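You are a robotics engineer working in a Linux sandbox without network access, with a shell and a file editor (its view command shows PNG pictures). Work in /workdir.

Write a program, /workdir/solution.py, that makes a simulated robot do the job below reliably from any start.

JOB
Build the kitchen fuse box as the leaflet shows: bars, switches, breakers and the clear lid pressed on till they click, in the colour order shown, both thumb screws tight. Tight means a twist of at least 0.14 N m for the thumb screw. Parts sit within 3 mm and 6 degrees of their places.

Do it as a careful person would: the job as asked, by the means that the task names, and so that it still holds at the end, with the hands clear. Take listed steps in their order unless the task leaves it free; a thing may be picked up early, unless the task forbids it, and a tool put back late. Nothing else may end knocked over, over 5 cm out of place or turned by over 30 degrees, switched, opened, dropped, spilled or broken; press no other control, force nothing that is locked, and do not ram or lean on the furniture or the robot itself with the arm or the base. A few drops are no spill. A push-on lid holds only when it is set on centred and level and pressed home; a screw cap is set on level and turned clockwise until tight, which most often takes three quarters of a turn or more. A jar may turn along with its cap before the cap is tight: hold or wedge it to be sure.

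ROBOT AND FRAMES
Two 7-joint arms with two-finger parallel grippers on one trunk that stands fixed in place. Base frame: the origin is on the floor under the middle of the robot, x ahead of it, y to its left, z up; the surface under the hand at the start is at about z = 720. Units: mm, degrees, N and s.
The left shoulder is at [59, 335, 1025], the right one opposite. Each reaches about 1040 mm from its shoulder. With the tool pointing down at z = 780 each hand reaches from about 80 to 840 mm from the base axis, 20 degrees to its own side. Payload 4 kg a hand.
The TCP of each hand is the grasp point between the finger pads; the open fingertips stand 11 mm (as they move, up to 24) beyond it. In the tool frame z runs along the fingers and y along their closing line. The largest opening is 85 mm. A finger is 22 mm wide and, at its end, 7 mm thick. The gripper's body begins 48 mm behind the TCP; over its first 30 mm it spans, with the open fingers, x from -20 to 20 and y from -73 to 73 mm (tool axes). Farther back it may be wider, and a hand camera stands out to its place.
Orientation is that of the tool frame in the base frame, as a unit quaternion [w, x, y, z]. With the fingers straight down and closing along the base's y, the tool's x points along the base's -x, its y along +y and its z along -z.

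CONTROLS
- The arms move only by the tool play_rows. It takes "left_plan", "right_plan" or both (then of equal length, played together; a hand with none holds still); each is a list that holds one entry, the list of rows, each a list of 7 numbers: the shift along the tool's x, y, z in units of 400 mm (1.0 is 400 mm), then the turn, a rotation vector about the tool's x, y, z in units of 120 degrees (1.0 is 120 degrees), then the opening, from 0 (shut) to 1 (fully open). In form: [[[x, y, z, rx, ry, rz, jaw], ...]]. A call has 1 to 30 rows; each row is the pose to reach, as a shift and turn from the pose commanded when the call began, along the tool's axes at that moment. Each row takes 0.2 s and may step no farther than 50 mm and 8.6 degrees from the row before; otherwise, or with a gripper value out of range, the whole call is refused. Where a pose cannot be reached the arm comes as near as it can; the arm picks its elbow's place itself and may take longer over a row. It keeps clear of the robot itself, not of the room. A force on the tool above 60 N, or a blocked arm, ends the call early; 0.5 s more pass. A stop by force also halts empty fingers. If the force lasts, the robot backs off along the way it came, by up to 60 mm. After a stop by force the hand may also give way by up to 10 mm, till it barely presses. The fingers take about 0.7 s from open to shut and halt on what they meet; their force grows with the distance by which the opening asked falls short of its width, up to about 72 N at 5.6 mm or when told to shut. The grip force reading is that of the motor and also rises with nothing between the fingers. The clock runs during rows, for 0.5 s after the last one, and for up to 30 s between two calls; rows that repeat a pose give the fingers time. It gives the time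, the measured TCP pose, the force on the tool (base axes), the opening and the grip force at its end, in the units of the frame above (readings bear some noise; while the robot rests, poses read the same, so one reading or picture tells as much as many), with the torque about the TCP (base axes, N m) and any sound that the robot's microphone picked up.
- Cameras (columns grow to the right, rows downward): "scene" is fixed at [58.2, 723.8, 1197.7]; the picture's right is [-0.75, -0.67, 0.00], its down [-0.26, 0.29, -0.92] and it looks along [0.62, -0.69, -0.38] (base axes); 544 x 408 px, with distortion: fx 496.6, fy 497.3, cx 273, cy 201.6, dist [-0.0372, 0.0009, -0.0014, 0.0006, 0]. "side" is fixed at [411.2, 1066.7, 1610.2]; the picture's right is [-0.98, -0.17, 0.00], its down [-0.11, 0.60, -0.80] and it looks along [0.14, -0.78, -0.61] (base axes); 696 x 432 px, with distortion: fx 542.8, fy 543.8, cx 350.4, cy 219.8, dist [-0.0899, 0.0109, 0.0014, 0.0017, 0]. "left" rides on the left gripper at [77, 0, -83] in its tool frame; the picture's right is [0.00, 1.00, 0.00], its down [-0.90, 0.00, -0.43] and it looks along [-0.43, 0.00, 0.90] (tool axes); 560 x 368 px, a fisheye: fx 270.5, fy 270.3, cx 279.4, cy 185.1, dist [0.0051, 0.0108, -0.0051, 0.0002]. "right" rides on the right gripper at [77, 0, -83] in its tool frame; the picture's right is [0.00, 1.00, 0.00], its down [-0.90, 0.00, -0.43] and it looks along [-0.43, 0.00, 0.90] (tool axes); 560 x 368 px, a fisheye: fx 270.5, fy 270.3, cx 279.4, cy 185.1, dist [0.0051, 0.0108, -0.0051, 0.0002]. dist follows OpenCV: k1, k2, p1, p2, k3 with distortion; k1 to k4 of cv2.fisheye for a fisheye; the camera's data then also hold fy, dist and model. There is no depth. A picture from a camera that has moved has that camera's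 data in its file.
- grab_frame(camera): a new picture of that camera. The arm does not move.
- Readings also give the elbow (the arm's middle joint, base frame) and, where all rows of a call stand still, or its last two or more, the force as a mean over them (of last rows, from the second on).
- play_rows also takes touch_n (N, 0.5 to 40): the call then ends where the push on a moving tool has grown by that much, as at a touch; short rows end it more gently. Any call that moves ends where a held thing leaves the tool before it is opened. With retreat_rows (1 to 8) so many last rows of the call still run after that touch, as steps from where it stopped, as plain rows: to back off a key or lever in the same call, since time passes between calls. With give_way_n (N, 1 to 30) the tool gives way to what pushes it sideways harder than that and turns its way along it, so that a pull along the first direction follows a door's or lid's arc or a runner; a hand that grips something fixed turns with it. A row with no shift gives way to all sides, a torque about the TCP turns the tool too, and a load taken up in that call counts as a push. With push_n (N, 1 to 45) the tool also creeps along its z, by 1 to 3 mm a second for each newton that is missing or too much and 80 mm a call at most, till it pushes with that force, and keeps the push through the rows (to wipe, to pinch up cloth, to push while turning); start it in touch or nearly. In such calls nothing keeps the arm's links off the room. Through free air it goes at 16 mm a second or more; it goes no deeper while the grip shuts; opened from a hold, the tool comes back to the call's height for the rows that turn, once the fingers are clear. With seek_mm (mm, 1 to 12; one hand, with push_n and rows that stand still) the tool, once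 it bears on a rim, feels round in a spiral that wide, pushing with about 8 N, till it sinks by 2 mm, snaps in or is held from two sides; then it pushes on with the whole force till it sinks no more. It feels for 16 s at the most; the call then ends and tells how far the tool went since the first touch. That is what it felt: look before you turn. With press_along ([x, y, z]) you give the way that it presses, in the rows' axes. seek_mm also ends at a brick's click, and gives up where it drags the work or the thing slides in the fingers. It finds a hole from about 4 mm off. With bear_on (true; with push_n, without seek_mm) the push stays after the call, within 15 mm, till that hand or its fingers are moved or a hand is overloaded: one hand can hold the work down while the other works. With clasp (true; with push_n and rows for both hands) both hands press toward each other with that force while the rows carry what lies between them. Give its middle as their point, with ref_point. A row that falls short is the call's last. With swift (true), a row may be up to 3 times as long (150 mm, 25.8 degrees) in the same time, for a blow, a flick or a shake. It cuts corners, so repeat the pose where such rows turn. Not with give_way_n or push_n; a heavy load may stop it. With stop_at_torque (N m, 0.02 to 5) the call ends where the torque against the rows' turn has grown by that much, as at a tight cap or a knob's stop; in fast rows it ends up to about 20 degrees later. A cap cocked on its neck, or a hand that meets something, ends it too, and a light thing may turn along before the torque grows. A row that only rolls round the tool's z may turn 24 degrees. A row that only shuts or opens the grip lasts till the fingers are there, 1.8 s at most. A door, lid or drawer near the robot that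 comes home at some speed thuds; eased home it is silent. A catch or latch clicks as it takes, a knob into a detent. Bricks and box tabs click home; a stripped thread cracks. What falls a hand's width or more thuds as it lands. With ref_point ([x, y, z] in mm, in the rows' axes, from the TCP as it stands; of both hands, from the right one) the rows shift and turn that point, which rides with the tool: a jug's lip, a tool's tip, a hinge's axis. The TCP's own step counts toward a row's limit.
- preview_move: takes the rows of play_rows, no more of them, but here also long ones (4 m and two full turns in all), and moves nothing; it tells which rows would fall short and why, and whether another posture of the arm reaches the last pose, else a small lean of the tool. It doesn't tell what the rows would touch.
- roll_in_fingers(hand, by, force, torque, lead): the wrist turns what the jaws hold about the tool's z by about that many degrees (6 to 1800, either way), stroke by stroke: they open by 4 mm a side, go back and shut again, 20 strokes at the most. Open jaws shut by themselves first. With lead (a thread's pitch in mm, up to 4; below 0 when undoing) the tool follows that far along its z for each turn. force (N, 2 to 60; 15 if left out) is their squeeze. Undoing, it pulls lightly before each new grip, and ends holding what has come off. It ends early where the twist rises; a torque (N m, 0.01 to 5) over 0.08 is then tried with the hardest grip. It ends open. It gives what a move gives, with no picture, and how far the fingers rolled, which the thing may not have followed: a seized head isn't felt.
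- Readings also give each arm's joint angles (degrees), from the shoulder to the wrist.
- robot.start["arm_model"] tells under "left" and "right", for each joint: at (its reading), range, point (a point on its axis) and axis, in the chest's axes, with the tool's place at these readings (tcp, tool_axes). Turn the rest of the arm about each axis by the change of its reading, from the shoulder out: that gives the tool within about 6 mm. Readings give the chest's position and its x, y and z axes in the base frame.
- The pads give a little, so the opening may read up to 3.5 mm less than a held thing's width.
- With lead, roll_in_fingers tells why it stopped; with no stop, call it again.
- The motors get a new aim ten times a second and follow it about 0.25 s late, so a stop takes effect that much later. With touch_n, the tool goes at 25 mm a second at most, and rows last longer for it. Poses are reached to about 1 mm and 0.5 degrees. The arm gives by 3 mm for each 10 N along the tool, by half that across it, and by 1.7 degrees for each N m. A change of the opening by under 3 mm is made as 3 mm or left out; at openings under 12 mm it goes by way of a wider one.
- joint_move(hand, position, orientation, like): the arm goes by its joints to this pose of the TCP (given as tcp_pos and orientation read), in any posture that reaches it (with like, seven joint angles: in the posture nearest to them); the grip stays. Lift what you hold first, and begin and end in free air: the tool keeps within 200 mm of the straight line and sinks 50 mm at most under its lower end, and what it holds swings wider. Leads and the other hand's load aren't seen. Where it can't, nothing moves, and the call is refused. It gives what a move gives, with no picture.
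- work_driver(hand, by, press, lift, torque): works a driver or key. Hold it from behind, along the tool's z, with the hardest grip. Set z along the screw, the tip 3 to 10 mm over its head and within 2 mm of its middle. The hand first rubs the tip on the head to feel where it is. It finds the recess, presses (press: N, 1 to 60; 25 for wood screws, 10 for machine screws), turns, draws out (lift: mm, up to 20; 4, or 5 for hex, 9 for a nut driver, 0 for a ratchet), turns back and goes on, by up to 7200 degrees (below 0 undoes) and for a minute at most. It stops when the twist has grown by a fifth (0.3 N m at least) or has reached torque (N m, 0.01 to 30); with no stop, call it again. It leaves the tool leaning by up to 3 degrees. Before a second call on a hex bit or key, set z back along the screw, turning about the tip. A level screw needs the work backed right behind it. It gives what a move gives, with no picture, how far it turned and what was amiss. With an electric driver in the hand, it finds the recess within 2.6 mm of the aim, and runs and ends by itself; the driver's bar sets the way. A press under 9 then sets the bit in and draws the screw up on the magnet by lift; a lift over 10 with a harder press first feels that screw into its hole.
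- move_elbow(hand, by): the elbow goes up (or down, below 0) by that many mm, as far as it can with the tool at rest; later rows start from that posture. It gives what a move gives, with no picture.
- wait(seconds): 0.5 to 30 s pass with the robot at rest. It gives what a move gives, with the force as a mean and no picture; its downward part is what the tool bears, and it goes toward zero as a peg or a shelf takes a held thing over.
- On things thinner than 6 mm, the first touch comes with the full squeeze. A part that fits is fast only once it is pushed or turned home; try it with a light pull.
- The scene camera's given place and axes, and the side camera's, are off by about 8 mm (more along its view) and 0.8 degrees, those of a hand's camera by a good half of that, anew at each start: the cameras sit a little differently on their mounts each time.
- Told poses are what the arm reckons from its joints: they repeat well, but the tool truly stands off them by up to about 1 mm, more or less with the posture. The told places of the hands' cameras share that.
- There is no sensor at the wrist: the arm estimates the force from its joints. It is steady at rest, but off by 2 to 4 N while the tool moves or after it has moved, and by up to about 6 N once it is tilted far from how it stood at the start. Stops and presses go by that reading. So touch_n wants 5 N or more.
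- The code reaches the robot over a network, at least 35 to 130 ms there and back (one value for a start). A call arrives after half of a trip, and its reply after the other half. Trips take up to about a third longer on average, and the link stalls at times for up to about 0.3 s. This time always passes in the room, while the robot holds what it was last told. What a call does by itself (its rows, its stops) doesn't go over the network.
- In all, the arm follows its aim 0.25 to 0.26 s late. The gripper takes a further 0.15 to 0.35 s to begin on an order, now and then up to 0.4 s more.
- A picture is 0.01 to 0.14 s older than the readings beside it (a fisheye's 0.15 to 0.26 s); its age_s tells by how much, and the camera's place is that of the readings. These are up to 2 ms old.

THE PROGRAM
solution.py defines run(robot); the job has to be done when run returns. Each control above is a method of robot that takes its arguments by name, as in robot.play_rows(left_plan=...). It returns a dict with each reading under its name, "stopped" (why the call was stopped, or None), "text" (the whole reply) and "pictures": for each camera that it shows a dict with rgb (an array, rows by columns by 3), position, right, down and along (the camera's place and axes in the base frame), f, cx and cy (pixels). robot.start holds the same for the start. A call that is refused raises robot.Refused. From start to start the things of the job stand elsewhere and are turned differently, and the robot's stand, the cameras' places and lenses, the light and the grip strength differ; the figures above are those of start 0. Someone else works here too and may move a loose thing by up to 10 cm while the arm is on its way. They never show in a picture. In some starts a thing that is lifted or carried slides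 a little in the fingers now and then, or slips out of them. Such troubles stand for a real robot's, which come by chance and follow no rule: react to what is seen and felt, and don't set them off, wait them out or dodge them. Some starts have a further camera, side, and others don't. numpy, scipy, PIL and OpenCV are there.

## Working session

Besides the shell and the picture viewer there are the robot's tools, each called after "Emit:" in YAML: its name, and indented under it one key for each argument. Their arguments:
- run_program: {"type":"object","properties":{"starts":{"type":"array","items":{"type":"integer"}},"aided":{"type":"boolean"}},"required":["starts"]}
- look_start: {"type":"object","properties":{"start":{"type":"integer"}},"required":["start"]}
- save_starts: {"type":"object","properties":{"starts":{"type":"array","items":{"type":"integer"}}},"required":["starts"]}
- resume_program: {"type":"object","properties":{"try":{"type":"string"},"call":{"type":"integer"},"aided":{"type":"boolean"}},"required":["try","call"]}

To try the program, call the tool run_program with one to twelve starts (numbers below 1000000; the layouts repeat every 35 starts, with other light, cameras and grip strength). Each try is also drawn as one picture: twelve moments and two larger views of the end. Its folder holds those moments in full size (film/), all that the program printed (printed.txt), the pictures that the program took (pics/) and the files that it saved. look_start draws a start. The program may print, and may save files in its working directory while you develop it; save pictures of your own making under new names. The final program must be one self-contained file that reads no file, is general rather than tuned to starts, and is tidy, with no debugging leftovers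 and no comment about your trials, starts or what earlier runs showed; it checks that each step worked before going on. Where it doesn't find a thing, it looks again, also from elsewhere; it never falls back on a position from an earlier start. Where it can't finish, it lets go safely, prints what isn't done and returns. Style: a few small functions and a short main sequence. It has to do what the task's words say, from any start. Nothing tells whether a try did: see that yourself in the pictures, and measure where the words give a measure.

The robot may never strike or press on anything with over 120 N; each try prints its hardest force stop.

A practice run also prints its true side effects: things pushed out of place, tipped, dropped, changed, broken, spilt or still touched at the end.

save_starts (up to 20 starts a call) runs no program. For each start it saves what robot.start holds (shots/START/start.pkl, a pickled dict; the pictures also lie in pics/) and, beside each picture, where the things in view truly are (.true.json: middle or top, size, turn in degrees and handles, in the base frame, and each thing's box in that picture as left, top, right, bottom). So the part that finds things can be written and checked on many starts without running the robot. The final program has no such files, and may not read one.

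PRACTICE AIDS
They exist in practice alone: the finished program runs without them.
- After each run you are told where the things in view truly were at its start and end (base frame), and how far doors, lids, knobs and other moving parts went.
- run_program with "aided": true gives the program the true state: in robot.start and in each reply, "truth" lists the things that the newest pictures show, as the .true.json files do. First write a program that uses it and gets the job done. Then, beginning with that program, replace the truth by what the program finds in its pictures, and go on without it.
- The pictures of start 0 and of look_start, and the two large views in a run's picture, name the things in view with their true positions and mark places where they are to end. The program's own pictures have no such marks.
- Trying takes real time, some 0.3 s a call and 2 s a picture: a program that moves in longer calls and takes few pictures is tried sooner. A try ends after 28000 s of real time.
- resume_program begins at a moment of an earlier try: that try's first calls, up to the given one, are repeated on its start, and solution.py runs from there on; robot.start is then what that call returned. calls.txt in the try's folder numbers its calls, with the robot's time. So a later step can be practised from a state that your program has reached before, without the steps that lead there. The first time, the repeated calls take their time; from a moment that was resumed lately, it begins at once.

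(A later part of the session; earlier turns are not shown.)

```bash
cd /workdir; cat src/h_plan.py src/e_arm.py; cat tail.py mk.sh
```

```text
# ---------------------------------------------------------------- choosing grasps

PLAY = 7
HOP_COST = 3.5
MARGINS, TIGHT = ((2, 4), (5, 12)), ((1, 4), (4, 12))
WRIST = [disc('', 0, 0, 43, (-150, -95)), disc('', 0, 0, 48, (-250, -150)), Block('', (45, 104), 46, (-125, -68))]
Grip = collections.namedtuple('Grip', 'tools costs width leeway')
Hop = collections.namedtuple('Hop', 'arm start grasp grip target cost')


def skin(blocks, step, sides=1):
    """Points over the faces of blocks, or with two sides only along their edges."""
    points = []
    for block in blocks:
        grid = np.array(list(itertools.product(*(np.linspace(-1, 1, int(2 * half / step) + 2) for half in block.half))))
        grid = grid[(np.abs(grid) == 1).sum(1) >= sides]
        if block.round:
            grid[:, :2] /= norm(grid[:, :2]).clip(1)[:, None]
        points.append(block.mid + grid * block.half)
    return np.vstack(points).astype(np.float32)


@functools.cache
def hand_points(width):
    """Points on the fingers, wherever they are while they shut on this width, and points on the rest of the hand."""
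    opening, tip = min(width + PLAY, FULL_OPENING), fingertip(width)
    pads, blocks = [Block('', 22, (s * width / 2, s * (opening / 2 + 7)), (tip - 37.5, tip)) for s in BOTH], hand_shape(opening).blocks
    rest, kept = np.r_[skin(blocks[4:], 15), skin(WRIST, 25)], []
    rest = rest[np.argsort(-norm(rest * (2, 1, 1) + 150 * Z))]
    while len(rest):
        kept.append(rest[0])
        rest = rest[norm(rest - rest[0]) > np.clip(-rest[0, 2] / 3, 9, 30)]
    return np.r_[skin(pads, 5.6, 2), skin(blocks[2:4], 8, 2)], np.array(kept)


def clear_of(shape, tools, width, axis=0 * X):
    """Indices of the tool poses at which the hand touches the shape at most on its faces across the axis."""
    keep = np.arange(len(tools))
    for points, (margin, _) in zip(hand_points(width), MARGINS):
        points = carry(tools[keep], points)
        for mid, half in zip(shape.mids, shape.halves + np.where(axis, -0.5, margin)):
            clear = ~(np.abs(points - mid.astype(np.float32)) < half).all(-1).any(-1)
            keep, points = keep[clear], points[clear]
    return keep


def grip_across(axis, shape, block, sides=BOTH):
    """The tool poses, in a part's frame, at which the pads take one of its blocks; one side will do for a part with twins."""
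    width, a, b, tips = 2 * block.half @ axis, np.roll(axis, 1), np.roll(axis, 2), []
    for side, angle in itertools.product(sides, range(0, 360, 15)):
        tip = shift(block.mid) @ turn(axis, angle)
        tip[:3, :3] = tip[:3, :3] @ np.array([side * a, side * axis, -b]).T
        steps = (spread(block.half @ way + 6, np.clip(block.half @ way / 3.5, 1.8, 12)) for way in (a, b))
        tips += [shift(u * a + v * b) @ tip for u, v in itertools.product(*steps)]
    face = np.array([block.mid + (u * a + v * b) * block.half for u, v in itertools.product(spread(1, 1 / 6), repeat=2)])
    local = carry(inv(tips), face)
    touched = (np.abs(local[..., 0]) < 10) & (np.abs(local[..., 2] + 18.75) < 18)
    share = (touched.mean(1) * max(1, 4 * (block.half @ a) * (block.half @ b) / 450)).clip(0, 1)
    lever = norm(touched @ face / touched.sum(1, keepdims=True).clip(1) - shape.centre)
    tools, costs = np.float32(tips @ shift(0, 0, -fingertip(width)))[share > 0.16], (4 * (1 - share) ** 2 + lever / 40)[share > 0.16]
    keep = clear_of(shape, tools, width, axis)
    return Grip(tools[keep], costs[keep], width, 2.5)


def pinched(shape, tips, least):
    """For fingertip poses at which the pads would meet a shape nearly face to face: tool poses, costs and widths.

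    A pinch is the better the less it slants and the farther from the pads' ends it bears.
    """
    local = carry(np.float32(inv(tips)), np.float32(shape.edge))
    x, y, z = np.moveaxis(local, -1, 0)
    between, on_pad, contacts = (np.abs(x) < 12) & (z < 1), (np.abs(x) < 9.5) & (z < -1.5), []
    for side in BOTH:
        met = on_pad & (side * y > np.where(between, side * y, -99).max(1, keepdims=True) - 1)
        contacts.append(np.where(met.any(1)[:, None], (met[:, None] @ local)[:, 0] / met.sum(1, keepdims=True).clip(1), -side * 99))
    across, middle = contacts[0] - contacts[1], (contacts[0] + contacts[1]) / 2
    slants, widths = norm(across[:, ::2]) / across[:, 1].clip(1), np.ceil(across[:, 1] / 3 + 0.3).astype(int) * 3
    depths = np.min([np.minimum(-contact[:, 2], 12 - np.abs(contact[:, 0])) for contact in contacts], 0)
    good = (across[:, 1] > least) & (widths <= FULL_OPENING - PLAY) & (slants < 0.5)
    tools = tips[good] @ twist(np.c_[middle[good] * Y - fingertip(widths[good, None]) * Z, 0 * middle[good]])
    return tools, 4 * slants[good] + 14 / depths[good], widths[good]


class Room:
    """The space that the things on the bench leave to the hands."""

    def __init__(self, arms, things, margins=MARGINS):
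        self.arms, self.margins = arms, margins
        self.maps = {margin: height_map(things, margin) for margin in (0, *np.ravel(margins))}

    def costs(self, tools, width, rise=30):
        """For each arm, what speaks against each pose, come to from so far above: lean, stretch, posture and crowding."""
        flat = tools.reshape(-1, 4, 4).astype(np.float32)
        lines = np.array([arm.kinematics.line(flat) for arm in self.arms])
        spans, lean = np.maximum(norm(lines) + 4, norm(lines + rise * Z)), np.degrees(np.arccos(-flat[:, 2, 2].clip(-1, 1)))
        reached = (lean < 63) & (spans < LONGEST_SPAN) & (spans > 330)
        costs, keep = (lean / 45) ** 2 + ((spans - 695).clip(0) / 35) ** 2, np.flatnonzero(reached.any(0))
        for points, (least, ample) in zip(hand_points(width), self.margins):
            points = carry(flat[keep], points)
            clear = (points[..., 2] - height_at(self.maps[least], points)).min(1) > 0.7 * least
            keep, points = keep[clear], points[clear]
            costs[:, keep] += (1 - (points[..., 2] - height_at(self.maps[ample], points)).min(1) / ample).clip(0, 1)
        total = np.full(costs.shape, np.inf, np.float32)
        for index, arm in enumerate(self.arms):
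            own = keep[reached[index, keep]]
            total[index, own] = costs[index, own] + arm.kinematics.postures(flat[own])[1].min(1) / 2
        return np.where(total < 40, total, np.inf).reshape(len(self.arms), *tools.shape[:-2])

    def holds(self, part, grips, pose, rise=30):
        """The costs of holding a part at a pose, by arm, twin and grasp."""
        return np.concatenate([self.costs(pose @ part.twins[:, None] @ grip.tools, grip.width, rise) for grip in grips], -1)

    def reaches(self, part):
        return np.isfinite(self.holds(part, part.grips, part.pose)).any()

    def pinches(self, part):
        """Grasps that meet a small part askew from the robot's side: good enough to lift it out of a tight spot."""
        chance, least, found = np.random.default_rng(), 0.6 * part.grips[0].width, []
        for _ in range(50):
            tips = twist(chance.uniform((-16, 0, -3, 0, 0, 0), (16, 0, 8, 0, 0, 0), (8000, 6)))
            turns = twist(np.zeros((len(tips), 6)))
            turns[:, :3, :3] = Rotation.from_euler('ZXY', chance.uniform((-55, -14, -40), (55, 14, -5), (len(tips), 3)), degrees=True).as_matrix()
            tips = inv(part.pose) @ shift(part.middle) @ turns @ DOWN @ tips
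            found.append(pinched(part.shape, tips, least))
        tools, costs, widths = map(np.concatenate, zip(*found))
        for width in np.unique(widths):
            own = np.flatnonzero(widths == width)
            totals = self.costs(part.pose @ tools[own], width, 10).min(0) + costs[own]
            best = own[totals.argsort()[:min(np.isfinite(totals).sum(), 20)]]
            yield Grip(tools[best], costs[best], width, max(width - least, PLAY - 1))

    def rests(self, part, ups, on_table=False):
        """Poses in which a part can be put down on free stretches of the mat, or lying on the table in front of it."""
        heights, size, spots = self.maps[0], norm(part.shape.high - part.shape.low) / 2, []
        floor, ground = (TABLE, np.roll(heights, -58, 0) > MAT_TOP - 2) if on_table else (MAT_TOP, heights > MAT_TOP - 2)
        clear, airy, footing = (cv2.distanceTransform(np.uint8(mask), cv2.DIST_L2, 5) for mask in (heights < floor + 2, heights < MAT_TOP + 15, ground))
        space = np.minimum(clear, footing * max(1, size / 75))
        cells = np.argwhere(space[::4, ::4] > 20) * 4
        merit = np.minimum(airy[tuple(cells.T)], 90) + 2 * np.minimum(space[tuple(cells.T)], max(45, size)) - 0.2 * np.abs(cells[:, 0] - 200)
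        while len(cells) and len(spots) < 6:
            spots.append(cells[merit.argmax()])
            far = norm(cells - spots[-1]) > 90
            cells, merit = cells[far], merit[far]
        poses = [shift(*(spot + AREA_LOW), floor) @ turn(Z, yaw) @ part.resting(up)
                 for spot, yaw, up in itertools.product(spots, range(0, 360, 30), ups) if not (on_table and up[2] > 0.9)]
        core = part.shape.centre + (part.shape.edge - part.shape.centre) / max(1, size / 50)
        return [pose for pose in poses if min(height_at(clear, carry(pose, part.shape.edge)).min(), height_at(footing, carry(pose, core)).min()) > 4]


def cheapest_hop(room, part, grips, targets, ends, rise=30):
    """The best grasp of a part, and the target to bring it to; ends are the costs at the targets, by arm, twin and grasp."""
    start = room.holds(part, grips, part.pose, rise) + np.concatenate([grip.costs + 2 * part.misses[grip.width] for grip in grips])
    totals = start.min(1) + np.min(ends, (0, 2), initial=np.inf) if targets else np.array([])
    if not np.isfinite(totals).any():
        return None
    arm, grasp = np.unravel_index(totals.argmin(), totals.shape)
    target, twin = divmod(np.argmin([end[arm, :, grasp] for end in ends]), len(part.twins))
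    tool, grip = [(tool, grip) for grip in grips for tool in grip.tools][grasp]
    return Hop(room.arms[arm], part.pose @ part.twins[start[arm, :, grasp].argmin()], tool, grip, targets[target] @ part.twins[twin], totals.min())


def hop_towards(room, part, targets):
    """The first move of the cheapest way to bring a part to one of the targets, with put-downs and new grasps where needed.

    Low targets are preferred, and a last grasp at which the hand's camera looks down on the target.
    """
    quality = np.concatenate([grip.costs for grip in part.grips])
    sights = unit((np.concatenate([grip.tools for grip in part.grips]) @ CAMERA)[:, :3, 3])
    drawbacks = quality * part.snaps + 12 * (1 - sights[:, 2].clip(0) ** 2) ** 4
    ends = [1.5 * room.holds(part, part.grips, target, 50) + drawbacks + (target - targets[0])[2, 3] / 8 for target in targets]
    hop = cheapest_hop(room, part, part.grips, targets, ends)
    if (hop and hop.cost < HOP_COST + 5) or not room.reaches(part):
        return hop
    rests, stops = [], []
    for on_table in (False, True):
        more = room.rests(part, part.steady_ups, on_table)
        rests, stops = rests + more, stops + [room.holds(part, part.grips, rest) for rest in more]
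        later, onward = [], np.min(ends, (0, 2))
        for _ in range(3 if rests else 0):
            later = np.array(stops) + HOP_COST + (np.min(stops, 2) + quality + onward).min((1, 2))[:, None, None, None]
            onward = np.minimum(onward, later.min((0, 2)))
        if hop := cheapest_hop(room, part, part.grips, targets + rests, [*ends, *later]):
            return hop


def hop_aside(room, part, away_from):
    """A move that puts a part down in the open, well away from a spot, by a square grasp or else askew."""
    rests = room.rests(part, part.steady_ups)
    nearness = [4 * np.clip(1.5 - norm(middle_of(part.shape, rest)[:3, 3] - away_from) / 130, 0, 1) for rest in rests]
    grips = part.grips if room.reaches(part) else list(room.pinches(part))
    return cheapest_hop(room, part, grips, rests, [room.holds(part, grips, rest) + near for rest, near in zip(rests, nearness)], 10)


# ---------------------------------------------------------------- one arm

FULL_OPENING = 85
DOWN = turn(X, 180)


class Trouble(Exception):
    """A step did not go as planned."""


class Arm:
    """An arm with its gripper and its camera.

    load is the part in its fingers, held that part's pose in the tool frame and grip its width;
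    snapped tells whether that part has been heard to snap in, and not to pop out since.
    """

    def __init__(self, robot, side):
        self.robot, self.side, self.kinematics = robot, side, Kinematics(robot.start, side)
        self.parking = shift(self.kinematics.shoulder * (1, 1.35, 1) + 360 * X) @ turn(Y, -10) @ DOWN
        self.bias, self.mount, self.load, self.held, self.grip, self.snapped = np.zeros(3), Mount(), None, SAME, 0, False
        self.note(robot.start)
        self.jaw = min(self.width, FULL_OPENING)
        self.view(robot.start)

    def note(self, reply):
        """Takes in the readings of a reply."""
        position, quaternion, self.joints, self.width, self.force, self.squeeze = (
            np.array(reply[f'{self.side}_{name}']) for name in ('tcp_pos', 'orientation', 'joint angles', 'grip_width', 'force', 'grasp_force'))
        self.pose = shift(position - self.bias)
        self.pose[:3, :3] = Rotation.from_quat(np.roll(quaternion, -1)).as_matrix()
        self.text, self.stopped = reply['text'], reply.get('stopped') or ''
        self.snapped = (self.snapped or 'snap' in self.text or 'click' in self.text) and 'pop' not in self.text
        if self.load and self.width < self.grip / 2:
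            self.unload().lose('has slipped out of the fingers')

    def unload(self):
        """Takes the load to be no longer held, and to be where the fingers left it."""
        part, self.load = self.load, None
        part.place(self.pose @ self.held)
        return part

    def move(self, *goals, jaw=None, step=40, still=0, **options):
        """Goes straight from goal to goal, then rests for so many rows; tells whether it got there unhindered."""
        self.jaw = self.jaw if jaw is None else min(jaw, FULL_OPENING)
        path = [self.pose]
        for goal in goals:
            way = apart(goal, path[-1])
            count = int(max(norm(way[:3]) / step, norm(way[3:]) / (24 if options.get('swift') else 8))) + 1
            path += list(nudge(path[-1], way * np.arange(1, count + 1)[:, None] / count))
        path = np.array(path[1:] + path[-1:] * still)
        while len(path):
            rows = untwist(inv(self.pose) @ path[:30]) / np.repeat([400, 120], 3)
            rows = np.c_[rows, np.full(len(rows), self.jaw / FULL_OPENING)]
            self.note(self.robot.play_rows(**{f'{self.side}_plan': [rows.tolist()]}, **options))
            if 'left the tool' in self.stopped:
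                path = path[norm(apart(path[:30], self.pose)).argmin():]
            elif self.stopped or 'out of reach' in self.text:
                return False
            else:
                path = path[30:]
        return True

    def posture(self, goal, *later):
        """Joint angles for a pose, with the elbow where it also suits the later poses."""
        joints, awkward = self.kinematics.postures(np.array([goal, *later]))
        wraps = np.abs(np.diff(joints, axis=0)).max((0, 2), initial=0) > 180
        return joints[0, (awkward.max(0) + 50 * wraps + np.abs(joints[0] - self.joints).max(1) / 100).argmin()]

    def swing(self, goal, posture):
        """Goes by the joints through free air; where the robot finds no way, the elbow is raised first."""
        quaternion = np.roll(Rotation.from_matrix(goal[:3, :3]).as_quat(), 1)
        order = dict(hand=self.side, position=(goal[:3, 3] + self.bias).tolist(), orientation=quaternion.tolist(), like=posture.tolist())
        try:
            self.note(self.robot.joint_move(**order))
        except self.robot.Refused:
            self.note(self.robot.move_elbow(hand=self.side, by=150))
            self.note(self.robot.joint_move(**order))

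    def column(self, tool, *heights, along_pads=False):
        """Poses from one height over a tool pose to another, drawn in where they would be out of reach."""
        way = unit(Z - along_pads * tool[2, 1] * tool[:3, 1])
        count = int(abs(heights[1] - heights[0]) / 39) + 2
        return self.kinematics.within_reach(np.array([shift(way * height) @ tool for height in np.linspace(*heights, count)]))

    def view(self, reply):
        """The reply's picture; its camera place shows by how much the position readings are off."""
        view = View(reply['pictures'][self.side], self.mount, float(self.width))
        self.bias = self.bias + self.pose[:3, 3] - view.tool[:3, 3]
        self.pose[:3, 3] = view.tool[:3, 3]
        return view

    def look(self):
        return self.view(self.robot.grab_frame(camera=self.side))


# ================= development tail (never part of the final program)
import pickle, time, os, traceback
np.set_printoptions(precision=1, suppress=True, linewidth=220)
OPT = {}
#OPTS
class Logged:
    def __init__(s, robot):
        s.robot=robot; s.start=robot.start; s.Refused=robot.Refused; s.log=[]; s.n=0; s.t=0; s.pics=0; s.truth={}
    def __getattr__(s, name):
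        f=getattr(s.robot,name)
        def call(**kw):
            r=f(**kw); s.n+=1; s.t=r.get('t',s.t); s.last=r
            for t in r.get('truth',()) if name=='grab_frame' else (): pass
            s.log.append((s.n,name,kw,{k:v for k,v in r.items() if k!='pictures'}))
            e=' | '.join(l for l in r['text'].split('\n') if l.strip() and not l.startswith(('t:','left_','right_','chest','left joints allow','right joints allow','taken','stops so far')))
            if name!='grab_frame':
                side='left' if 'left_plan' in kw or kw.get('hand')=='left' else 'right'
                if e or name=='joint_move' or 'push_n' in kw or 'stop_at_torque' in kw:
                    say('   .',name[:5],' '.join(f'{k[:5]}{v}' for k,v in kw.items() if k in('push_n','touch_n','swift'))+(f" w{r[side+'_grip_width']} g{r[side+'_grasp_force']} j7 {r[side+'_joint angles'][6]}" if 'stop_at_torque' in kw else ''),np.array(r[side+'_tcp_pos']),'F',np.array(r[side+'_force']),'M',r[side+'_ft_torque'],e.split('; the commanded')[0].replace('the force on the tool changed by as much as was asked','touch')[:170])
            else: s.pics+=1
            return r
        return call
LOG=[]; DATA=[]; R=None; T0=time.time()
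def say(*a):
    line=f'[{R.n} t{R.t:.0f} r{time.time()-T0:.0f}] '+' '.join(map(str,a)); LOG.append(line)
    with open('dev.txt','a') as f: f.write(line+'\n')
def vdat(v): return dict(n=getattr(v,'n',None),error=v.mount.error.copy(),white=v.mount.white.copy(),opening=v.opening,told=v.told)
def wrap(owner,name,before=None,after=None):
    f=owner[name] if isinstance(owner,dict) else getattr(owner,name)
    def g(*a,**k):
        c=before(*a,**k) if before else None; r=f(*a,**k)
        if after: after(c,r,*a,**k)
        return r
    if isinstance(owner,dict): owner[name]=g
    else: setattr(owner,name,g)
G=globals(); lean=lambda T:round(float(np.degrees(np.arccos(np.clip(-T[2,2],-1,1)))))
def pz(p): return 'None' if p.pose is None else f'{p.middle} up{p.pose[2,:3]} yaw{np.degrees(np.arctan2(p.pose[1,1],p.pose[0,1])):.0f}'
def true_of(p):
    ts=[t for t in R.last.get('truth',()) if 'centre' in t]
    if not ts or p.pose is None: return ''
    t=min(ts,key=lambda t:norm(np.array(t['centre'])-p.middle)); return f"TRUE {t['name']} {np.array(t['centre'])-p.middle} yaw{t.get('yaw')} tilt{t.get('tilt')}"
def snap(b): return dict(parts=[(p.pose,p.sure,False,p.fitted,p.tumbled,p.handled,p.last) for p in b.parts],box=b.base.pose,scenery=[(t.name,[(x.mid,x.half) for x in t.shape.blocks],t.pose) for t in b.scenery],arms=[dict(error=a.mount.error,white=a.mount.white,bias=a.bias,held=a.held,grip=a.grip,jaw=a.jaw,load=b.parts.index(a.load) if a.load else None) for a in b.arms])
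def restore(b,s):
    for p,(pose,p.sure,_,p.fitted,p.tumbled,p.handled,p.last) in zip(b.parts,s['parts']):
        if pose is not None: p.place(pose)
    b.mat.place(s['box']); b.base.place(s['box'])
    b.scenery=[Thing(n,LEAFLET if n=='leaflet' else Shape([Block('',*zip(m-h,m+h)) for m,h in bl],0),pose) for n,bl,pose in s['scenery']]
    for a,d in zip(b.arms,s['arms']):
        a.mount.error,a.mount.white,a.held,a.grip,a.jaw=d['error'],d['white'],d['held'],d['grip'],d['jaw']; a.load=None if d['load'] is None else b.parts[d['load']]
LASTFIT=[]
wrap(G,'fit',after=lambda c,r,*a,**k:LASTFIT.append(r[1]))
def _look(c,r,a): r.n=R.n; DATA.append(('look',R.n,a.side,vdat(r),R.last.get('truth')))
wrap(Arm,'look',after=_look)
def _adv(b,p): DATA.append(('state',R.n,b.parts.index(p),snap(b))); pickle.dump((R.log,DATA),open('log.pkl','wb'))
wrap(G,'advance',before=_adv,after=lambda c,r,b,p:p.fitted and say('FITTED',p.name))
wrap(G,'next_hop',after=lambda c,r,b,p:say('HOP',r[0].name,pz(r[0]),r[1].arm.side,f'w{r[1].grip.width:.0f} lean {lean(r[1].start@r[1].grasp)}>{lean(r[1].target@r[1].grasp)} cost {r[1].cost:.1f} to',middle_of(r[0].shape,r[1].target)[:3,3],'up',r[1].target[2,:3]))
wrap(G,'calibrate',after=lambda c,r,v,b:say('calibrated',untwist(r[0]),round(r[1],2),[(untwist(m.error),m.white) for m in {x.mount for x in v}]))
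wrap(G,'find_box',after=lambda c,r,v:say('box',untwist(r[0]),round(r[1],2)))
wrap(Bench,'take_stock',after=lambda c,r,b,v:say('stock',r,[(t.name,t.middle) for t in b.scenery],''.join(f"\n      {p.name} {pz(p)} {getattr(p,'mark',0):.2f}" for p in b.loose())))
wrap(Bench,'search',before=lambda b,p:(say('search',p.name,pz(p)),DATA.append(('search',R.n,b.parts.index(p),snap(b)))),after=lambda c,r,b,p:say('  found',pz(p),f"{getattr(p,'mark',0):.2f}",true_of(p)))
def _s0(b,p,v,g,s=ON_THE_BENCH,l=0): DATA.append(('sight',v.n,b.parts.index(p),snap(b),g,s)); return middle_of(p.shape,g[0])
wrap(Bench,'sight',before=_s0,after=lambda c,r,b,p,v,g,*s:say('  sight',p.name,apart(middle_of(p.shape,p.pose),c),np.round(r,2).tolist(),true_of(p)))
def _b0(b,v,*h): LASTFIT.clear(); DATA.append(('box',v.n,snap(b))); return b.base.pose
wrap(Bench,'box_in',before=_b0,after=lambda c,r,b,v,*h:say('  box',np.round(apart(r,c),2).tolist(),np.round(LASTFIT,2).tolist()))
def _l0(a): LASTFIT.clear(); return a.held
def _l1(c,r,a):
    DATA.append(('load',r.n,a.load.name,c,a.held,a.grip)); p=Thing('',a.load.shape,r.tool@a.held); m=shift(a.load.shape.centre)
    say('  load',apart(a.held@m,c@m),f'{LASTFIT[0]:.2f} w{a.width} g{r.tool[2,:3]*-1}',true_of(p))
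wrap(G,'look_at_load',before=_l0,after=_l1)
wrap(G,'lower',after=lambda c,r,a,*x,**k:r>1 and say('  lower short',round(r,1)))
wrap(G,'feel_in',after=lambda c,r,a,tool,rel:(say('  in at',apart(a.pose,tool),'release',round(rel,1)),setattr(a,'aimed',tool)))
wrap(G,'press_home',after=lambda c,r,a:say('  pressed',apart(a.pose,a.aimed),a.snapped))
wrap(G,'tell_way_up',after=lambda c,r,b,p:(say('  way up',pz(p),true_of(p)),DATA.append(('wayup',R.n,p.pose))))
wrap(G,'check',after=lambda c,r,b,a,p:say('  check',np.round(p.offset(b.base.pose@p.seat),1)))
wrap(G,'fit_part',after=lambda c,r,b,p:p.shape is LID and min(b.arms,key=lambda a:norm(a.pose[:3,3]-p.middle)).look())
wrap(G,'fly',after=lambda c,r,a,*x:OPT.get('fly') and say('  fly',a.side,a.pose[:3,3],a.joints.round()))
_print=print
import sys
def print(*a):
    _print(*a); say(*a)
    if sys.exc_info()[0] not in (None,Trouble,R.Refused): _print('BUG',traceback.format_exc()); say('BUG',traceback.format_exc())
_run=run
def run(robot):
    global R
    R=Logged(robot)
    if 'resume' in OPT:
        log,data=pickle.load(open(f"/workdir/runs/{OPT['resume'][0]}/log.pkl",'rb')); first=pickle.load(open(f"/workdir/runs/{OPT['resume'][0]}/start.pkl",'rb'))
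        now=dict(first); now.update({k:v for k,v in robot.wait(seconds=.5).items() if k!='pictures'}); now['pictures']={k:robot.grab_frame(camera=k)['pictures'][k] for k in('left','right')}; R.start=now
        state=[d for d in data if d[0]=='state' and d[1]==OPT['resume'][1]][-1][3]; Bench.survey=lambda b:restore(b,state)
    pickle.dump({k:v for k,v in R.start.items() if k!='pictures'},open('start.pkl','wb'))
    fp=G['fit_part']
    if 'hook' in OPT: OPT['hook']()
    def fit_part(b,p):
        if b.parts.index(p) not in OPT.get('only',range(19)): return True
        if 'patience' not in OPT: return fp(b,p)
        left=OPT['patience']*4+8
        while left>0 and not p.fitted: left-=1 if attempt(advance,b,p) else 4
        if not p.fitted: say('GIVING UP',p.name)
        return p.fitted or OPT.get('go_on')
    G['fit_part']=fit_part
    try: _run(R)
    except Exception: print(traceback.format_exc())
    finally: pickle.dump((R.log,DATA),open('log.pkl','wb')); _print('calls',R.n,'pics',R.pics,'t',R.t,'real',round(time.time()-T0),'cpu',round(time.process_time()))
#!/bin/bash
# mk.sh 'OPT.update(...)' -> solution.py with dev tail ; mk.sh final -> plain
cd /workdir
if [ "$1" = final ]; then cat src/*.py > solution.py; else (cat src/*.py; python3 -c "import sys;print(open('tail.py').read().replace('#OPTS',sys.argv[1]))" "$1") > solution.py; fi
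python3 -c "import ast;ast.parse(open('/workdir/solution.py').read())" && wc -l solution.py
```

```bash
cd /workdir; cp -r src src_ctx11; grep -n -A60 "FITTED thumb screw" runs/028_start145/dev.txt | tail -n +1 | awk '/HOP clear lid/{f=1} f' | head -40 | cut -c1-260
```

```text
363-[910 t1667 r2616] HOP clear lid [566.1 192.  746. ] up[-0. -0.  1.] yaw90 right w53 lean 15>15 cost 3.1 to [707.1 -90.9 806.5] up [0. 0. 1.]
364-[914 t1676 r2622]    . joint  [ 421.3  446.2 1056.8] F [-0.5  1.5  0.3] M [-0.26, 0.03, -0.44] 
365-[918 t1683 r2629] Trouble: the clear lid is not where it was
366-[918 t1683 r2629] search clear lid [566.1 192.  746. ] up[-0. -0.  1.] yaw90
367-[939 t1722 r2662]    . joint  [536.3 201.1 989.7] F [-1.3  0.4 -0.8] M [0.15, -0.19, -0.15] 
368-[944 t1730 r2668]    . joint  [498.6 151.7 976.8] F [ 0.1  1.  -0.4] M [-0.03, 0.03, -0.32] 
369-[946 t1731 r2671]   found [658.9 161.7 746. ] up[-0.  0.  1.] yaw-87 0.64 
370-[946 t1731 r2671] HOP clear lid [658.9 161.7 746. ] up[-0.  0.  1.] yaw-87 right w53 lean 30>30 cost 4.3 to [707.1 -90.9 806.5] up [0. 0. 1.]
371-[951 t1745 r2681]    . joint  [657.6 178.8 874.1] F [-1.3  0.2  0.9] M [0.11, -0.11, -0.39] 
372-[953 t1747 r2682]   sight clear lid [ 1.8 -2.4 -0.6 -0.1 -0.  -0.1] [0.62, 0.62] 
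373-[961 t1758 r2696]   load [-0.1 -0.2  1.  -0.2 -0.1  0.2] 0.46 w53.5 g[-0.5 -0.   0.9] 
374-[961 t1758 r2698]   box [-0.5, 0.73, -2.76, -0.03, -0.03, -0.03] [0.38, 0.37]
375-[965 t1763 r2704]   load [-0.1 -0.   0.2 -0.1  0.1  0. ] 0.47 w53.5 g[-0.5 -0.   0.9] 
376-[965 t1763 r2704]   box [-0.45, 0.59, -2.48, -0.03, -0.02, -0.04] [0.38, 0.38]
377-[967 t1768 r2710]    . play_ touch6 [706.3 -74.  817.6] F [-2.  -0.8  1.2] M [0.06, -0.12, -0.04] stopped in row 12 (right hand): touch
378-[967 t1768 r2710]   in at [-0.1 -0.1  1.2  0.  -0.  -0.1] release 0.0
379-[968 t1770 r2715]    . play_ push_25 [706.5 -74.6 816.3] F [-1.9 -3.5 27.2] M [-0.17, 0.77, 0.2] heard: snap
380-[969 t1770 r2717]   pressed [ 0.1 -0.7 -0.1  0.1 -0.1 -0.1] True
381-[972 t1774 r2726]    . play_  [703.6 -73.9 893. ] F [-0.3  0.   1.2] M [0.05, 0.1, -0.05] heard: pop
382-[974 t1776 r2728] Trouble: the clear lid has popped out again
383-[974 t1776 r2728] search clear lid [706.7 -90.9 803.9] up[0. 0. 1.] yaw90
384-[978 t1786 r2734]    . joint  [ 702.  -118.   913.6] F [-0.6 -1.4  0.6] M [0.12, 0.0, -0.12] 
385-[1000 t1837 r2778]    . joint  [515.2 445.8 956.8] F [0.2 2.2 0.1] M [-0.14, 0.05, -0.36] 
386-[1005 t1844 r2784]    . joint  [695.7 446.  997. ] F [ 0.1  2.  -1. ] M [-0.28, -0.1, -0.36] 
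387-[1013 t1855 r2792]    . joint  [515.1 265.9 956.4] F [-1.   0.5 -0.4] M [0.05, -0.33, -0.2] 
388-[1021 t1866 r2801]    . joint  [695.4  86.1 997.3] F [-1.4  2.   0.5] M [-0.22, -0.21, -0.35] 
389-[1028 t1878 r2809]    . joint  [ 513.9 -444.7  955.4] F [ 0.9 -3.2  1.6] M [0.37, 0.34, -0.01] 
390-[1033 t1885 r2815]    . joint  [ 693.8 -445.5  995.6] F [ 0.3 -1.5  2.2] M [0.15, 0.29, -0.16] 
391-[1041 t1896 r2824]    . joint  [ 513.4 -265.2  955.5] F [ 1.3 -1.6  0.9] M [0.19, 0.4, -0.09] 
392-[1049 t1905 r2832]    . joint  [693.7 -84.6 995.5] F [-0.5 -1.2  0. ] M [0.14, -0.04, -0.04] 
393-[1051 t1906 r2839] stock True [('leaflet', array([939.2, -73.5, 849.3])), ('clutter', array([707.1, -90.9, 732. ])), ('cloth', array([ 636. , -651. ,  782.5]))] 
394-      clear lid [758.9 -81.7 800.8] up[-0.1  0.   1. ] yaw90 0.57
395-[1051 t1906 r2839]   found [758.9 -81.7 800.8] up[-0.1  0.   1. ] yaw90 0.57 
396-[1051 t1906 r2840] HOP clear lid [758.9 -81.7 800.8] up[-0.1  0.   1. ] yaw90 right w53 lean 60>60 cost 11.7 to [707.1 -90.9 806.5] up [0. 0. 1.]
397-[1054 t1921 r2849]    . joint  [760.6 -66.1 903. ] F [-1.2  0.7  0.3] M [0.02, 0.09, -0.36] 
398-[1056 t1922 r2850]   sight clear lid [ 3.6  3.7 -0.1 -0.  -0.  -0.1] [0.54, 0.55] 
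399-[1058 t1926 r2854]    . play_ touch8 [764.8 -61.8 836.7] F [-2.8 -2.   2.5] M [0.05, 0.07, -0.37] stopped in row 10 (right hand): touch
400-[1058 t1926 r2854]   lower short 11.4
401-[1059 t1927 r2856] Trouble: the clear lid is not free for the fingers
402-[1063 t1935 r2861]    . joint  [ 419.4 -444.8 1055. ] F [ 0.6 -1.   2. ] M [0.11, 0.21, 0.07] 
```

```bash
cd /workdir; cat t50.py; cat src/f_bench.py
```

```text
exec(open('rl.py').read())
exec(open('tail.py').read().split('def snap')[0].split('class Logged')[0])
def restore(b,s):
    for p,(pose,p.sure,_,p.fitted,p.tumbled,p.handled,p.last) in zip(b.parts,s['parts']):
        if pose is not None: p.place(pose)
    b.mat.place(s['box']); b.base.place(s['box'])
    b.scenery=[Thing(n,LEAFLET if n=='leaflet' else Shape([Block('',*zip(m-h,m+h)) for m,h in bl],0),pose) for n,bl,pose in s['scenery']]
    for a,d in zip(b.arms,s['arms']):
        a.mount.error,a.mount.white,a.held,a.grip,a.jaw=d['error'],d['white'],d['held'],d['grip'],d['jaw']; a.load=None if d['load'] is None else b.parts[d['load']]
class Rb:
    def __init__(s,k): s.start=pickle.load(open(f'shots/{k}/start.pkl','rb'))
def bench_at(r,n=None):
    rb=Rb(0); rb.start.update(pickle.load(open(r.dir+'/start.pkl','rb'))); b=Bench(rb)
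    st=[d for d in r.of('state') if n is None or d[1]==n][-1]; restore(b,st[3]); return b,b.parts[st[2]]
if __name__=='__main__':
    r=Run('023_start74'); b,p=bench_at(r)
    print(p.name,p.pose.round(2))
    room=b.room(p); print('reaches',room.reaches(p))
    c=room.holds(p,p.grips,p.pose); print(np.isfinite(c).sum((1,2)), c.min())
    seat=b.base.pose@p.seat; e=room.holds(p,p.grips,seat,50); print(np.isfinite(e).sum((1,2)), np.isfinite(e+c).sum((1,2)))
    print(len(room.rests(p,p.steady_ups)),len(room.rests(p,p.steady_ups,True)))
    ims=[]
    for n in sorted(r.looks)[-6:]:
        v=r.view(n); ims.append(overlay(v,[(COVER,p.pose),(MAT,b.base.pose)][:1],crop=(0,0,560,368),scale=1))
    sheet(ims,3)
    t=time.time(); m,h=next_hop(b,p); print(time.time()-t,m.name,h.arm.side,h.grip.width,h.cost,(h.start@h.grasp).round(2),h.grasp.round(2),h.target.round(2))
    print([len(g.tools) for g in p.grips],[g.costs.min() for g in p.grips])


# ---------------------------------------------------------------- the bench and what is on it

TABLE, TABLE_EDGE = 720, 460
MAT_TOP = TABLE + MAT_THICKNESS
AREA_LOW, AREA_SIZE = np.array([400, -800]), (700, 1600)
BENCH_LOW, BENCH_HIGH = np.array([450, -750]), np.array([1050, 650])


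class Thing:
    """Something on the bench.

    twins counts the turns about its z after which it is the same; ups are the sides that it may have on top, odd_ups unlikely ones.
    glimpses are pictures that did not show it where it was thought to be.
    """

    def __init__(self, name, shape, pose=None, twins=1, ups=(Z,), odd_ups=()):
        self.name, self.shape, self.ups, self.odd_ups = name, shape, ups, odd_ups
        self.twins, self.pose, self.last = np.array([turn(Z, k * 360 / twins) for k in range(twins)]), None, None
        if pose is not None:
            self.place(pose)

    def place(self, pose):
        self.pose, self.last, self.relief, self.glimpses = pose, pose, relief(self.shape, pose), []

    @property
    def middle(self):
        return middle_of(self.shape, self.pose)[:3, 3]

    def resting(self, up):
        """Its pose with that side on top, lying on the origin."""
        axis = np.cross(up, Z)
        pose = turn(unit(axis) if axis.any() else X, np.degrees(np.arccos(up[2]))) @ shift(-self.shape.centre)
        return shift(0, 0, -carry(pose, self.shape.corners)[:, 2].min()) @ pose


def middle_of(shape, pose):
    return pose @ shift(shape.centre)


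def relief(shape, pose):
    """The cells of the height map that a shape covers, and its height over each."""
    corners = carry(pose, shape.corners)[:, :2] - AREA_LOW
    low, high = (np.clip(c, 0, AREA_SIZE).astype(int) for c in (corners.min(0), corners.max(0) + 2))
    tops, slopes = np.zeros(high - low, np.float32), 1 / (pose[2, :3] + 1e-9)
    for block, own in zip(shape.blocks, corners.reshape(-1, 8, 2)):
        first, last = (np.clip(c, low, high).astype(int) for c in (own.min(0), own.max(0) + 2))
        cells = np.stack(np.mgrid[first[0]:last[0], first[1]:last[1]], -1) + AREA_LOW
        local = (cells - pose[:2, 3]) @ pose[:2, :3] - pose[2, 3] * pose[2, :3] - block.mid
        reach = (block.half + 0.3) * np.abs(slopes)
        enter, leave = (-local * slopes - reach).max(-1), (-local * slopes + reach).min(-1)
        met = enter < leave
        if block.round and abs(pose[2, 2]) > 0.99:
            met &= norm(local[..., :2] + leave[..., None] * pose[2, :2]) < block.half[0]
        patch = tops[tuple(map(slice, first - low, last - low))]
        np.maximum(patch, leave * met, out=patch)
    return tuple(map(slice, low, high)), tops


def height_map(things, margin=0):
    """How high the things stand over each square millimetre, widened by a margin."""
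    heights = np.full(AREA_SIZE, TABLE, np.float32)
    for cells, tops in (thing.relief for thing in things):
        np.maximum(heights[cells], tops, out=heights[cells])
    return cv2.dilate(heights, cv2.getStructuringElement(cv2.MORPH_ELLIPSE, (2 * margin + 1,) * 2))


def height_at(heights, points):
    cells = np.clip(points[..., :2] - AREA_LOW + 0.5, 0, np.array(AREA_SIZE) - 1).astype(int)
    return heights[cells[..., 0], cells[..., 1]]


def solids(things):
    return [(thing.shape, thing.pose) for thing in things]


# ---------------------------------------------------------------- finding things by colour and outline

HUES = {'red': (-4, 0.3), 'cloth': (-46, 0.42), 'orange': (-50, 0.4), 'brass': (-72, 0.38), 'yellow': (-84, 0.38),
        'green': (-141, 0.3), 'blue': (122, 0.18), 'purple': (61, 0.2)}
SHADES = {'white': (-0.65, 9), 'grey': (-0.95, 0.7), 'steel': (-1.2, 9), 'dark': (-9, -0.25)}
CELL, LEVELS = 3, 12 * np.arange(8)
LATTICE = np.array(list(itertools.product((-1, 0, 1), repeat=3)))
SEARCH_STEPS = np.r_[np.zeros((1, 6)), np.eye(6), -np.eye(6)]


def likeness(colour, tones):
    """How like the colour the tones are, from -1 to 1."""
    red, blue, light = np.moveaxis(tones, -1, 0)
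    depth = np.hypot(red, blue)
    if colour == 'clear':
        return np.clip(blue * 12 + 1.6, -1, 1)
    if colour == 'metal':
        pale = (depth < 0.3) & (red > -0.05) & (light > -0.25)
        return np.maximum(likeness('brass', tones), pale * 1.7 - 1)
    if colour in HUES:
        hue, least = HUES[colour]
        off = (np.degrees(np.arctan2(blue, red)) - hue + 180) % 360 - 180
        return 2 / (1 + (off / 18) ** 4) / (1 + (least / (depth + 1e-3)) ** 6) - 1
    low, high = SHADES[colour]
    neutral = 1 / (1 + (depth / (0.105 + 0.08 * np.maximum(-0.7 - light, 0))) ** 6)
    return 2 * neutral * np.clip(np.minimum(light - low, high - light) * 4 + 0.5, 0, 1) - 1


def probes(shape, pose, eye):
    """For each colour: points that should show it, with weights above zero, and points beside them that should not."""
    eye, groups = carry(inv(pose), eye[None])[0], []
    facing = (unit(eye - shape.face) * shape.face_out).sum(1) * ~shape.hides(SAME, eye, shape.face)
    outward = unit(shape.edge_a + shape.edge_b) * shape.step
    edge_seen = ~shape.hides(SAME, eye, shape.edge)
    for colour, piece in shape.pieces.items():
        inside = np.flatnonzero((shape.face_colour == colour) & (facing > 0.25))
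        beside = np.flatnonzero((shape.edge_colour == colour) & edge_seen)
        beside = beside[~piece.hides(SAME, eye, 2 * shape.edge[beside] + 0.8 * outward[beside] - eye)]
        if colour != 'mark' and len(inside) and len(beside):
            share = facing[inside].sum() ** 0.3
            inside, beside = inside[::len(inside) // 50 + 1], beside[::len(beside) // 50 + 1]
            weights = np.r_[facing[inside] / facing[inside].sum(), np.full(len(beside), -1 / len(beside))]
            groups.append((colour, np.r_[shape.face[inside], (shape.edge + outward)[beside]], weights * share))
    total = sum(np.abs(weights).sum() for _, _, weights in groups)
    return [(colour, points, weights / total) for colour, points, weights in groups]


def silhouettes(view, others):
    """A mask of the pixels that show the other things or the hand."""
    mask = np.zeros(view.rgb.shape[:2], np.uint8)
    for shape, pose in [*others, view.hand]:
        for block in shape.blocks:
            outline = view.project(carry(pose, block.mid + block.half * LATTICE))
            cv2.fillConvexPoly(mask, cv2.convexHull(outline.round().astype(np.int32)), 1)
    return cv2.dilate(mask, np.ones((3, 3)))


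class Scan:
    """The ground from above: at several heights over it, what the pictures most nearly overhead show beside the others."""

    def __init__(self, views, ground, others, low, high):
        points = np.stack(np.meshgrid(LEVELS, *map(np.arange, low, high, (CELL, CELL)), indexing='ij'), -1)[..., [1, 2, 0]].astype(np.float32)
        self.heights = height_map(ground + others)
        points[..., 2] += height_at(cv2.morphologyEx(height_map(ground, 1), cv2.MORPH_OPEN, np.ones((40, 40))), points)
        self.floor, flat = points[0], points.reshape(-1, 3)
        steep = np.array([unit(view.pose[:3, 3].astype(np.float32) - flat)[:, 2] for view in views])
        for view, own in zip(views, steep):
            near = np.flatnonzero(own > 0.7)
            pixels = view.project(flat[near])
            own[near] += view.inside(pixels) & (sample(silhouettes(view, solids(others)), pixels) == 0)
        tones = np.full((3, *flat.shape), np.nan, np.float32)
        for rank, chosen in enumerate(np.argsort(-steep, 0)[:3]):
            for index, view in enumerate(views):
                seen = (chosen == index) & (steep[index] > 1)
                tones[rank, seen] = view.tones(flat[seen])
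        self.tones, self.layers = tones.reshape(3, *points.shape), {}

    def layer(self, colour, depth):
        """How well so many pictures agree on this colour at each spot and height."""
        if (colour, depth) not in self.layers:
            like = likeness(colour, self.tones[:depth])
            mean = np.nansum(like, 0) / np.isfinite(like).sum(0).clip(1)
            self.layers[colour, depth] = np.nan_to_num((mean + np.fmin.reduce(like)) / 2, nan=-1).astype(np.float32)
        return self.layers[colour, depth]

    def spots(self, shape, rest, depth, count):
        """The places and headings at which the top view of a resting shape fits best."""
        pad, size = int(norm(shape.high - shape.low) / CELL), self.floor.shape[:2]
        groups = [(np.pad(self.layer(colour, depth), ((0,), (pad,), (pad,)), 'edge'), points, weights)
                  for colour, points, weights in probes(shape, rest, 900 * Z)]
        best, best_yaw = np.full(size, -1.0), np.zeros(size)
        for yaw in range(0, 360, 12):
            score = np.zeros(size, np.float32)
            for layer, points, weights in groups:
                cells = np.round((carry(turn(Z, yaw) @ rest, points) - Z) / (CELL, CELL, 12)).astype(int) + (pad, pad, 0)
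                for (i, j, k), weight in zip(cells, weights):
                    cv2.scaleAdd(layer[min(max(k, 0), len(LEVELS) - 1), i:i + size[0], j:j + size[1]], weight, score, score)
            best_yaw[score > best], best = yaw, np.maximum(best, score)
        peaks = sorted(map(tuple, np.argwhere((best == cv2.dilate(best, np.ones((9, 9)))) & (best > 0.12))), key=lambda cell: -best[cell])
        spots = (shift(self.floor[cell]) @ turn(Z, best_yaw[cell]) for cell in peaks)
        return list(itertools.islice((spot for spot in spots if rests_on(self.heights, shape, spot @ rest, 0.45)), count))

    def guesses(self, thing, ups, count, mix):
        """Likely poses of a thing; with mix, each spot is tried with every side on top."""
        rests, found = [thing.resting(up) for up in ups], []
        for rest, depth in itertools.product(rests, (1, 3)):
            for spot, other in itertools.product(self.spots(thing.shape, rest, depth, count), rests if mix else [rest]):
                if all(np.abs(apart(spot @ other, pose) / (5, 5, 5, 15, 15, 15)).max() > 1 for pose in found):
                    found.append(spot @ other)
        return found


def colour_tests(shape, pose, views, others):
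    """The probes that each picture shows of a shape near this pose; those beside it must not fall on the others."""
    tests = []
    for view in views:
        eye = view.pose[:3, 3]
        for colour, points, weights in probes(shape, pose, eye):
            seen = unhidden(view, eye + (carry(pose, points) - eye) * np.where(weights < 0, 1.6, 1)[:, None], weights != 0, others)
            tests.append((view, colour, points[seen], weights[seen]))
    return tests


def colour_scores(tests, poses):
    """For each test, how well the colours in its picture fit the poses."""
    return np.array([likeness(colour, view.tones(carry(poses, points))) @ weights for view, colour, points, weights in tests])


def colour_mark(tests, pose):
    """From 0 to 1: how much more often each of the colours shows on the shape than beside it."""
    sums = collections.defaultdict(lambda: np.zeros((2, 2)))
    for view, colour, points, weights in tests:
        hits = likeness(colour, view.tones(carry(pose, points))) / 2 + 0.5
        sums[colour] += np.array([hits, 0 * hits + 1]) @ np.c_[weights, -weights].clip(0)
    hits, totals = np.reshape(list(sums.values()), (-1, 2, 2)).transpose(1, 0, 2)
    return strict_mean(hits / (totals + 0.025) @ BOTH, totals[:, 0]) if tests else 0.0


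def settle(shape, pose, views, others, sizes, freedom=np.ones(6)):
    """Shifts and turns a guess about its middle until the colours fit no better."""
    scale = freedom * np.repeat([1, 100 / norm(shape.high - shape.low)], 3)
    for size in sizes:
        tests = colour_tests(shape, pose, views, others)
        for _ in range(8 if tests else 0):
            middle = middle_of(shape, pose)
            gains = colour_scores(tests, nudge(middle, SEARCH_STEPS * scale * size) @ shift(-shape.centre)).sum(0)
            steps = np.r_[SEARCH_STEPS[[0, gains.argmax()]], [unit(np.maximum(gains - gains[0], 0) @ SEARCH_STEPS) * k for k in (0.7, 1.4)]]
            poses = nudge(middle, steps * scale * size) @ shift(-shape.centre)
            best = colour_scores(tests, poses).sum(0).argmax()
            pose = poses[best]
            if best == 0:
                break
    return pose


def nearest_views(views, point, count=5):
    """The pictures that show a spot from closest by."""
    clear = [view for view in views if len(unhidden(view, point[None], [True], []))]
    return sorted(clear, key=lambda view: norm(view.pose[:3, 3] - point) / unit(view.pose[:3, 3] - point)[2])[:count]


def neighbours(shape, pose, others):
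    """Those of the others that stand close enough to hide part of a shape."""
    middle, size = middle_of(shape, pose)[None, :3, 3], norm(shape.high - shape.low) / 2
    return [(other, place) for other, place in others
            if norm((np.abs(carry(inv(place), middle)[0] - other.centre) - (other.high - other.low) / 2).clip(0)) < size + 50]


def refine(shape, guess, views, others):
    """The pose near a guess that fits colours and edges best, and a mark from 0 to 1 for that fit."""
    views, others = nearest_views(views, middle_of(shape, guess)[:3, 3]), neighbours(shape, guess, others)
    pose = settle(shape, guess, views, others, (5, 2.5))
    if colour_mark(colour_tests(shape, pose, views, others), pose) < 0.12:
        return pose, 0.0
    pose, support = fit(shape, pose, views, others, pivot=middle_of(shape, pose), reaches=(3, 2, 1.5, 1.2, 0.8))
    return pose, abs(support * colour_mark(colour_tests(shape, pose, views, others), pose)) ** 0.5


def rests_on(heights, shape, pose, sunk=0.2):
    """Whether a shape at this pose lies on the bench, and neither floats nor sticks in something else."""
    points = carry(pose, shape.face)
    below = height_at(heights, points)
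    return (np.mean(points[:, 2] < below - 5) < sunk and np.mean(points[:, 2] < np.minimum(below, MAT_TOP) - 7) < sunk / 4
            and (points[:, 2] - below).min() < 8 and points[:, 0].mean() > TABLE_EDGE + 11)


def reversed_pose(shape, pose):
    """The pose turned half round about the vertical through its middle."""
    return nudge(middle_of(shape, pose), 180 * np.eye(6)[5]) @ shift(-shape.centre)


def oddness(pose):
    """What speaks against a pose: things seldom lean or stand on their heads."""
    lean = np.degrees(np.arccos(np.abs(pose[2, :3]).max().clip(0, 1)))
    return 0.004 * np.clip(lean - 8, 0, 30) + 0.08 * (pose[2, 2] < -0.7)


def laid_flat(shape, pose, play=2.5):
    """The pose, made to lie flat on the mat or the table if it all but does."""
    axis = np.abs(pose[2, :3]).argmax()
    tilt = np.degrees(np.cross(pose[:3, axis] * np.sign(pose[2, axis]), Z))
    flat = nudge(middle_of(shape, pose), np.r_[0, 0, 0, tilt]) @ shift(-shape.centre)
    flats = [shift(0, 0, floor - carry(flat, shape.corners)[:, 2].min()) @ flat for floor in (MAT_TOP, TABLE)]
    return next((flat for flat in flats if norm(carry(flat, shape.corners) - carry(pose, shape.corners)).max() < play), pose)


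def bedded(shape, pose, views, others):
    """The pose fitted anew as one that lies flat, if it is nearly that."""
    flat, middle = laid_flat(shape, pose, 7), middle_of(shape, pose)[:3, 3]
    if flat is pose:
        return pose
    return fit(shape, flat, nearest_views(views, middle), neighbours(shape, flat, others), (3, 3, 0.05, 0.05, 0.05, 3), shift(middle))[0]


def find(things, views, ground, others, low, high, least):
    """Places those of the things that the pictures show on the ground.

    The best fits come first, and shapes of several colours prove more than plain ones; of like things, the one last seen nearest is taken.
    """
    others = list(others)
    for stage, needed in enumerate(np.maximum((0.53, 0.42, 0.33), least)):
        missing, fits, hiding = [thing for thing in things if thing.pose is None], [], solids(ground[1:] + others)
        scan = missing and Scan(views, ground, others, low, high)
        for shape, thing in {thing.shape: thing for thing in missing}.items():
            alike = [other.last for other in missing if other.shape is shape]
            guesses = scan.guesses(thing, thing.ups + thing.odd_ups * (stage == 2), 1 + stage + len(alike), stage > 0)
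            for guess in guesses + [last for last in alike if last is not None]:
                pose, mark = refine(shape, guess, views, hiding)
                fits.append((shape, pose, mark))
                if mark > 0.3 and (len(thing.twins) == 1 or pose[2, 2] < 0.8):
                    fits.append((shape, *refine(shape, reversed_pose(shape, pose), views, hiding)))
        for shape, pose, mark in sorted(fits, key=lambda found: oddness(found[1]) - found[2] - 0.06 * len(found[0].pieces)):
            alike = [thing for thing in missing if thing.shape is shape and thing.pose is None]
            if alike and mark > max(needed, least + oddness(pose)) and rests_on(height_map(ground + others), shape, pose):
                thing = min(alike, key=lambda thing: 150 if thing.last is None else norm((thing.last - pose)[:3, 3]))
                thing.place(bedded(shape, pose, views, hiding))
                thing.mark = mark
                others.append(thing)


def find_leaflet(views, box, others):
    """The pose of the leaflet, which leans back on its stand behind the box."""
    grid = np.array([(x, y, -MAT_THICKNESS, 0, 0, yaw) for x in range(110, 260, 15) for y in range(-200, 201, 20) for yaw in range(-25, 26, 5)])
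    poses = box @ twist(grid) @ turn(Y, 30)
    pose, views = poses[len(poses) // 2], nearest_views(views, carry(box, 200 * X[None])[0])
    for _ in range(2):
        pose = poses[colour_scores(colour_tests(LEAFLET, pose, views, others), poses).sum(0).argmax()]
    return fit(LEAFLET, settle(LEAFLET, pose, views, others, (8, 4, 2), np.array([1, 1, 0, 0, 0, 1])), views, others, slack=(5, 5, 1, 0.3, 1, 3))


def find_heaps(scan):
    """Cuboids round the heaps of cloth."""
    mask = cv2.morphologyEx(np.uint8(scan.layer('cloth', 3)[0] > -0.05), cv2.MORPH_OPEN, np.ones((5, 5)))
    for j, i, wide, long, area in cv2.connectedComponentsWithStats(mask)[2][1:]:
        if area * CELL ** 2 > 8000:
            blocks = [Block('', long * CELL - 2 * inset, wide * CELL - 2 * inset, (0, top)) for inset, top in ((0, 70), (25, 125))]
            yield Thing('cloth', Shape(blocks, 0), shift(*scan.floor[i + long // 2, j + wide // 2, :2], TABLE))
```

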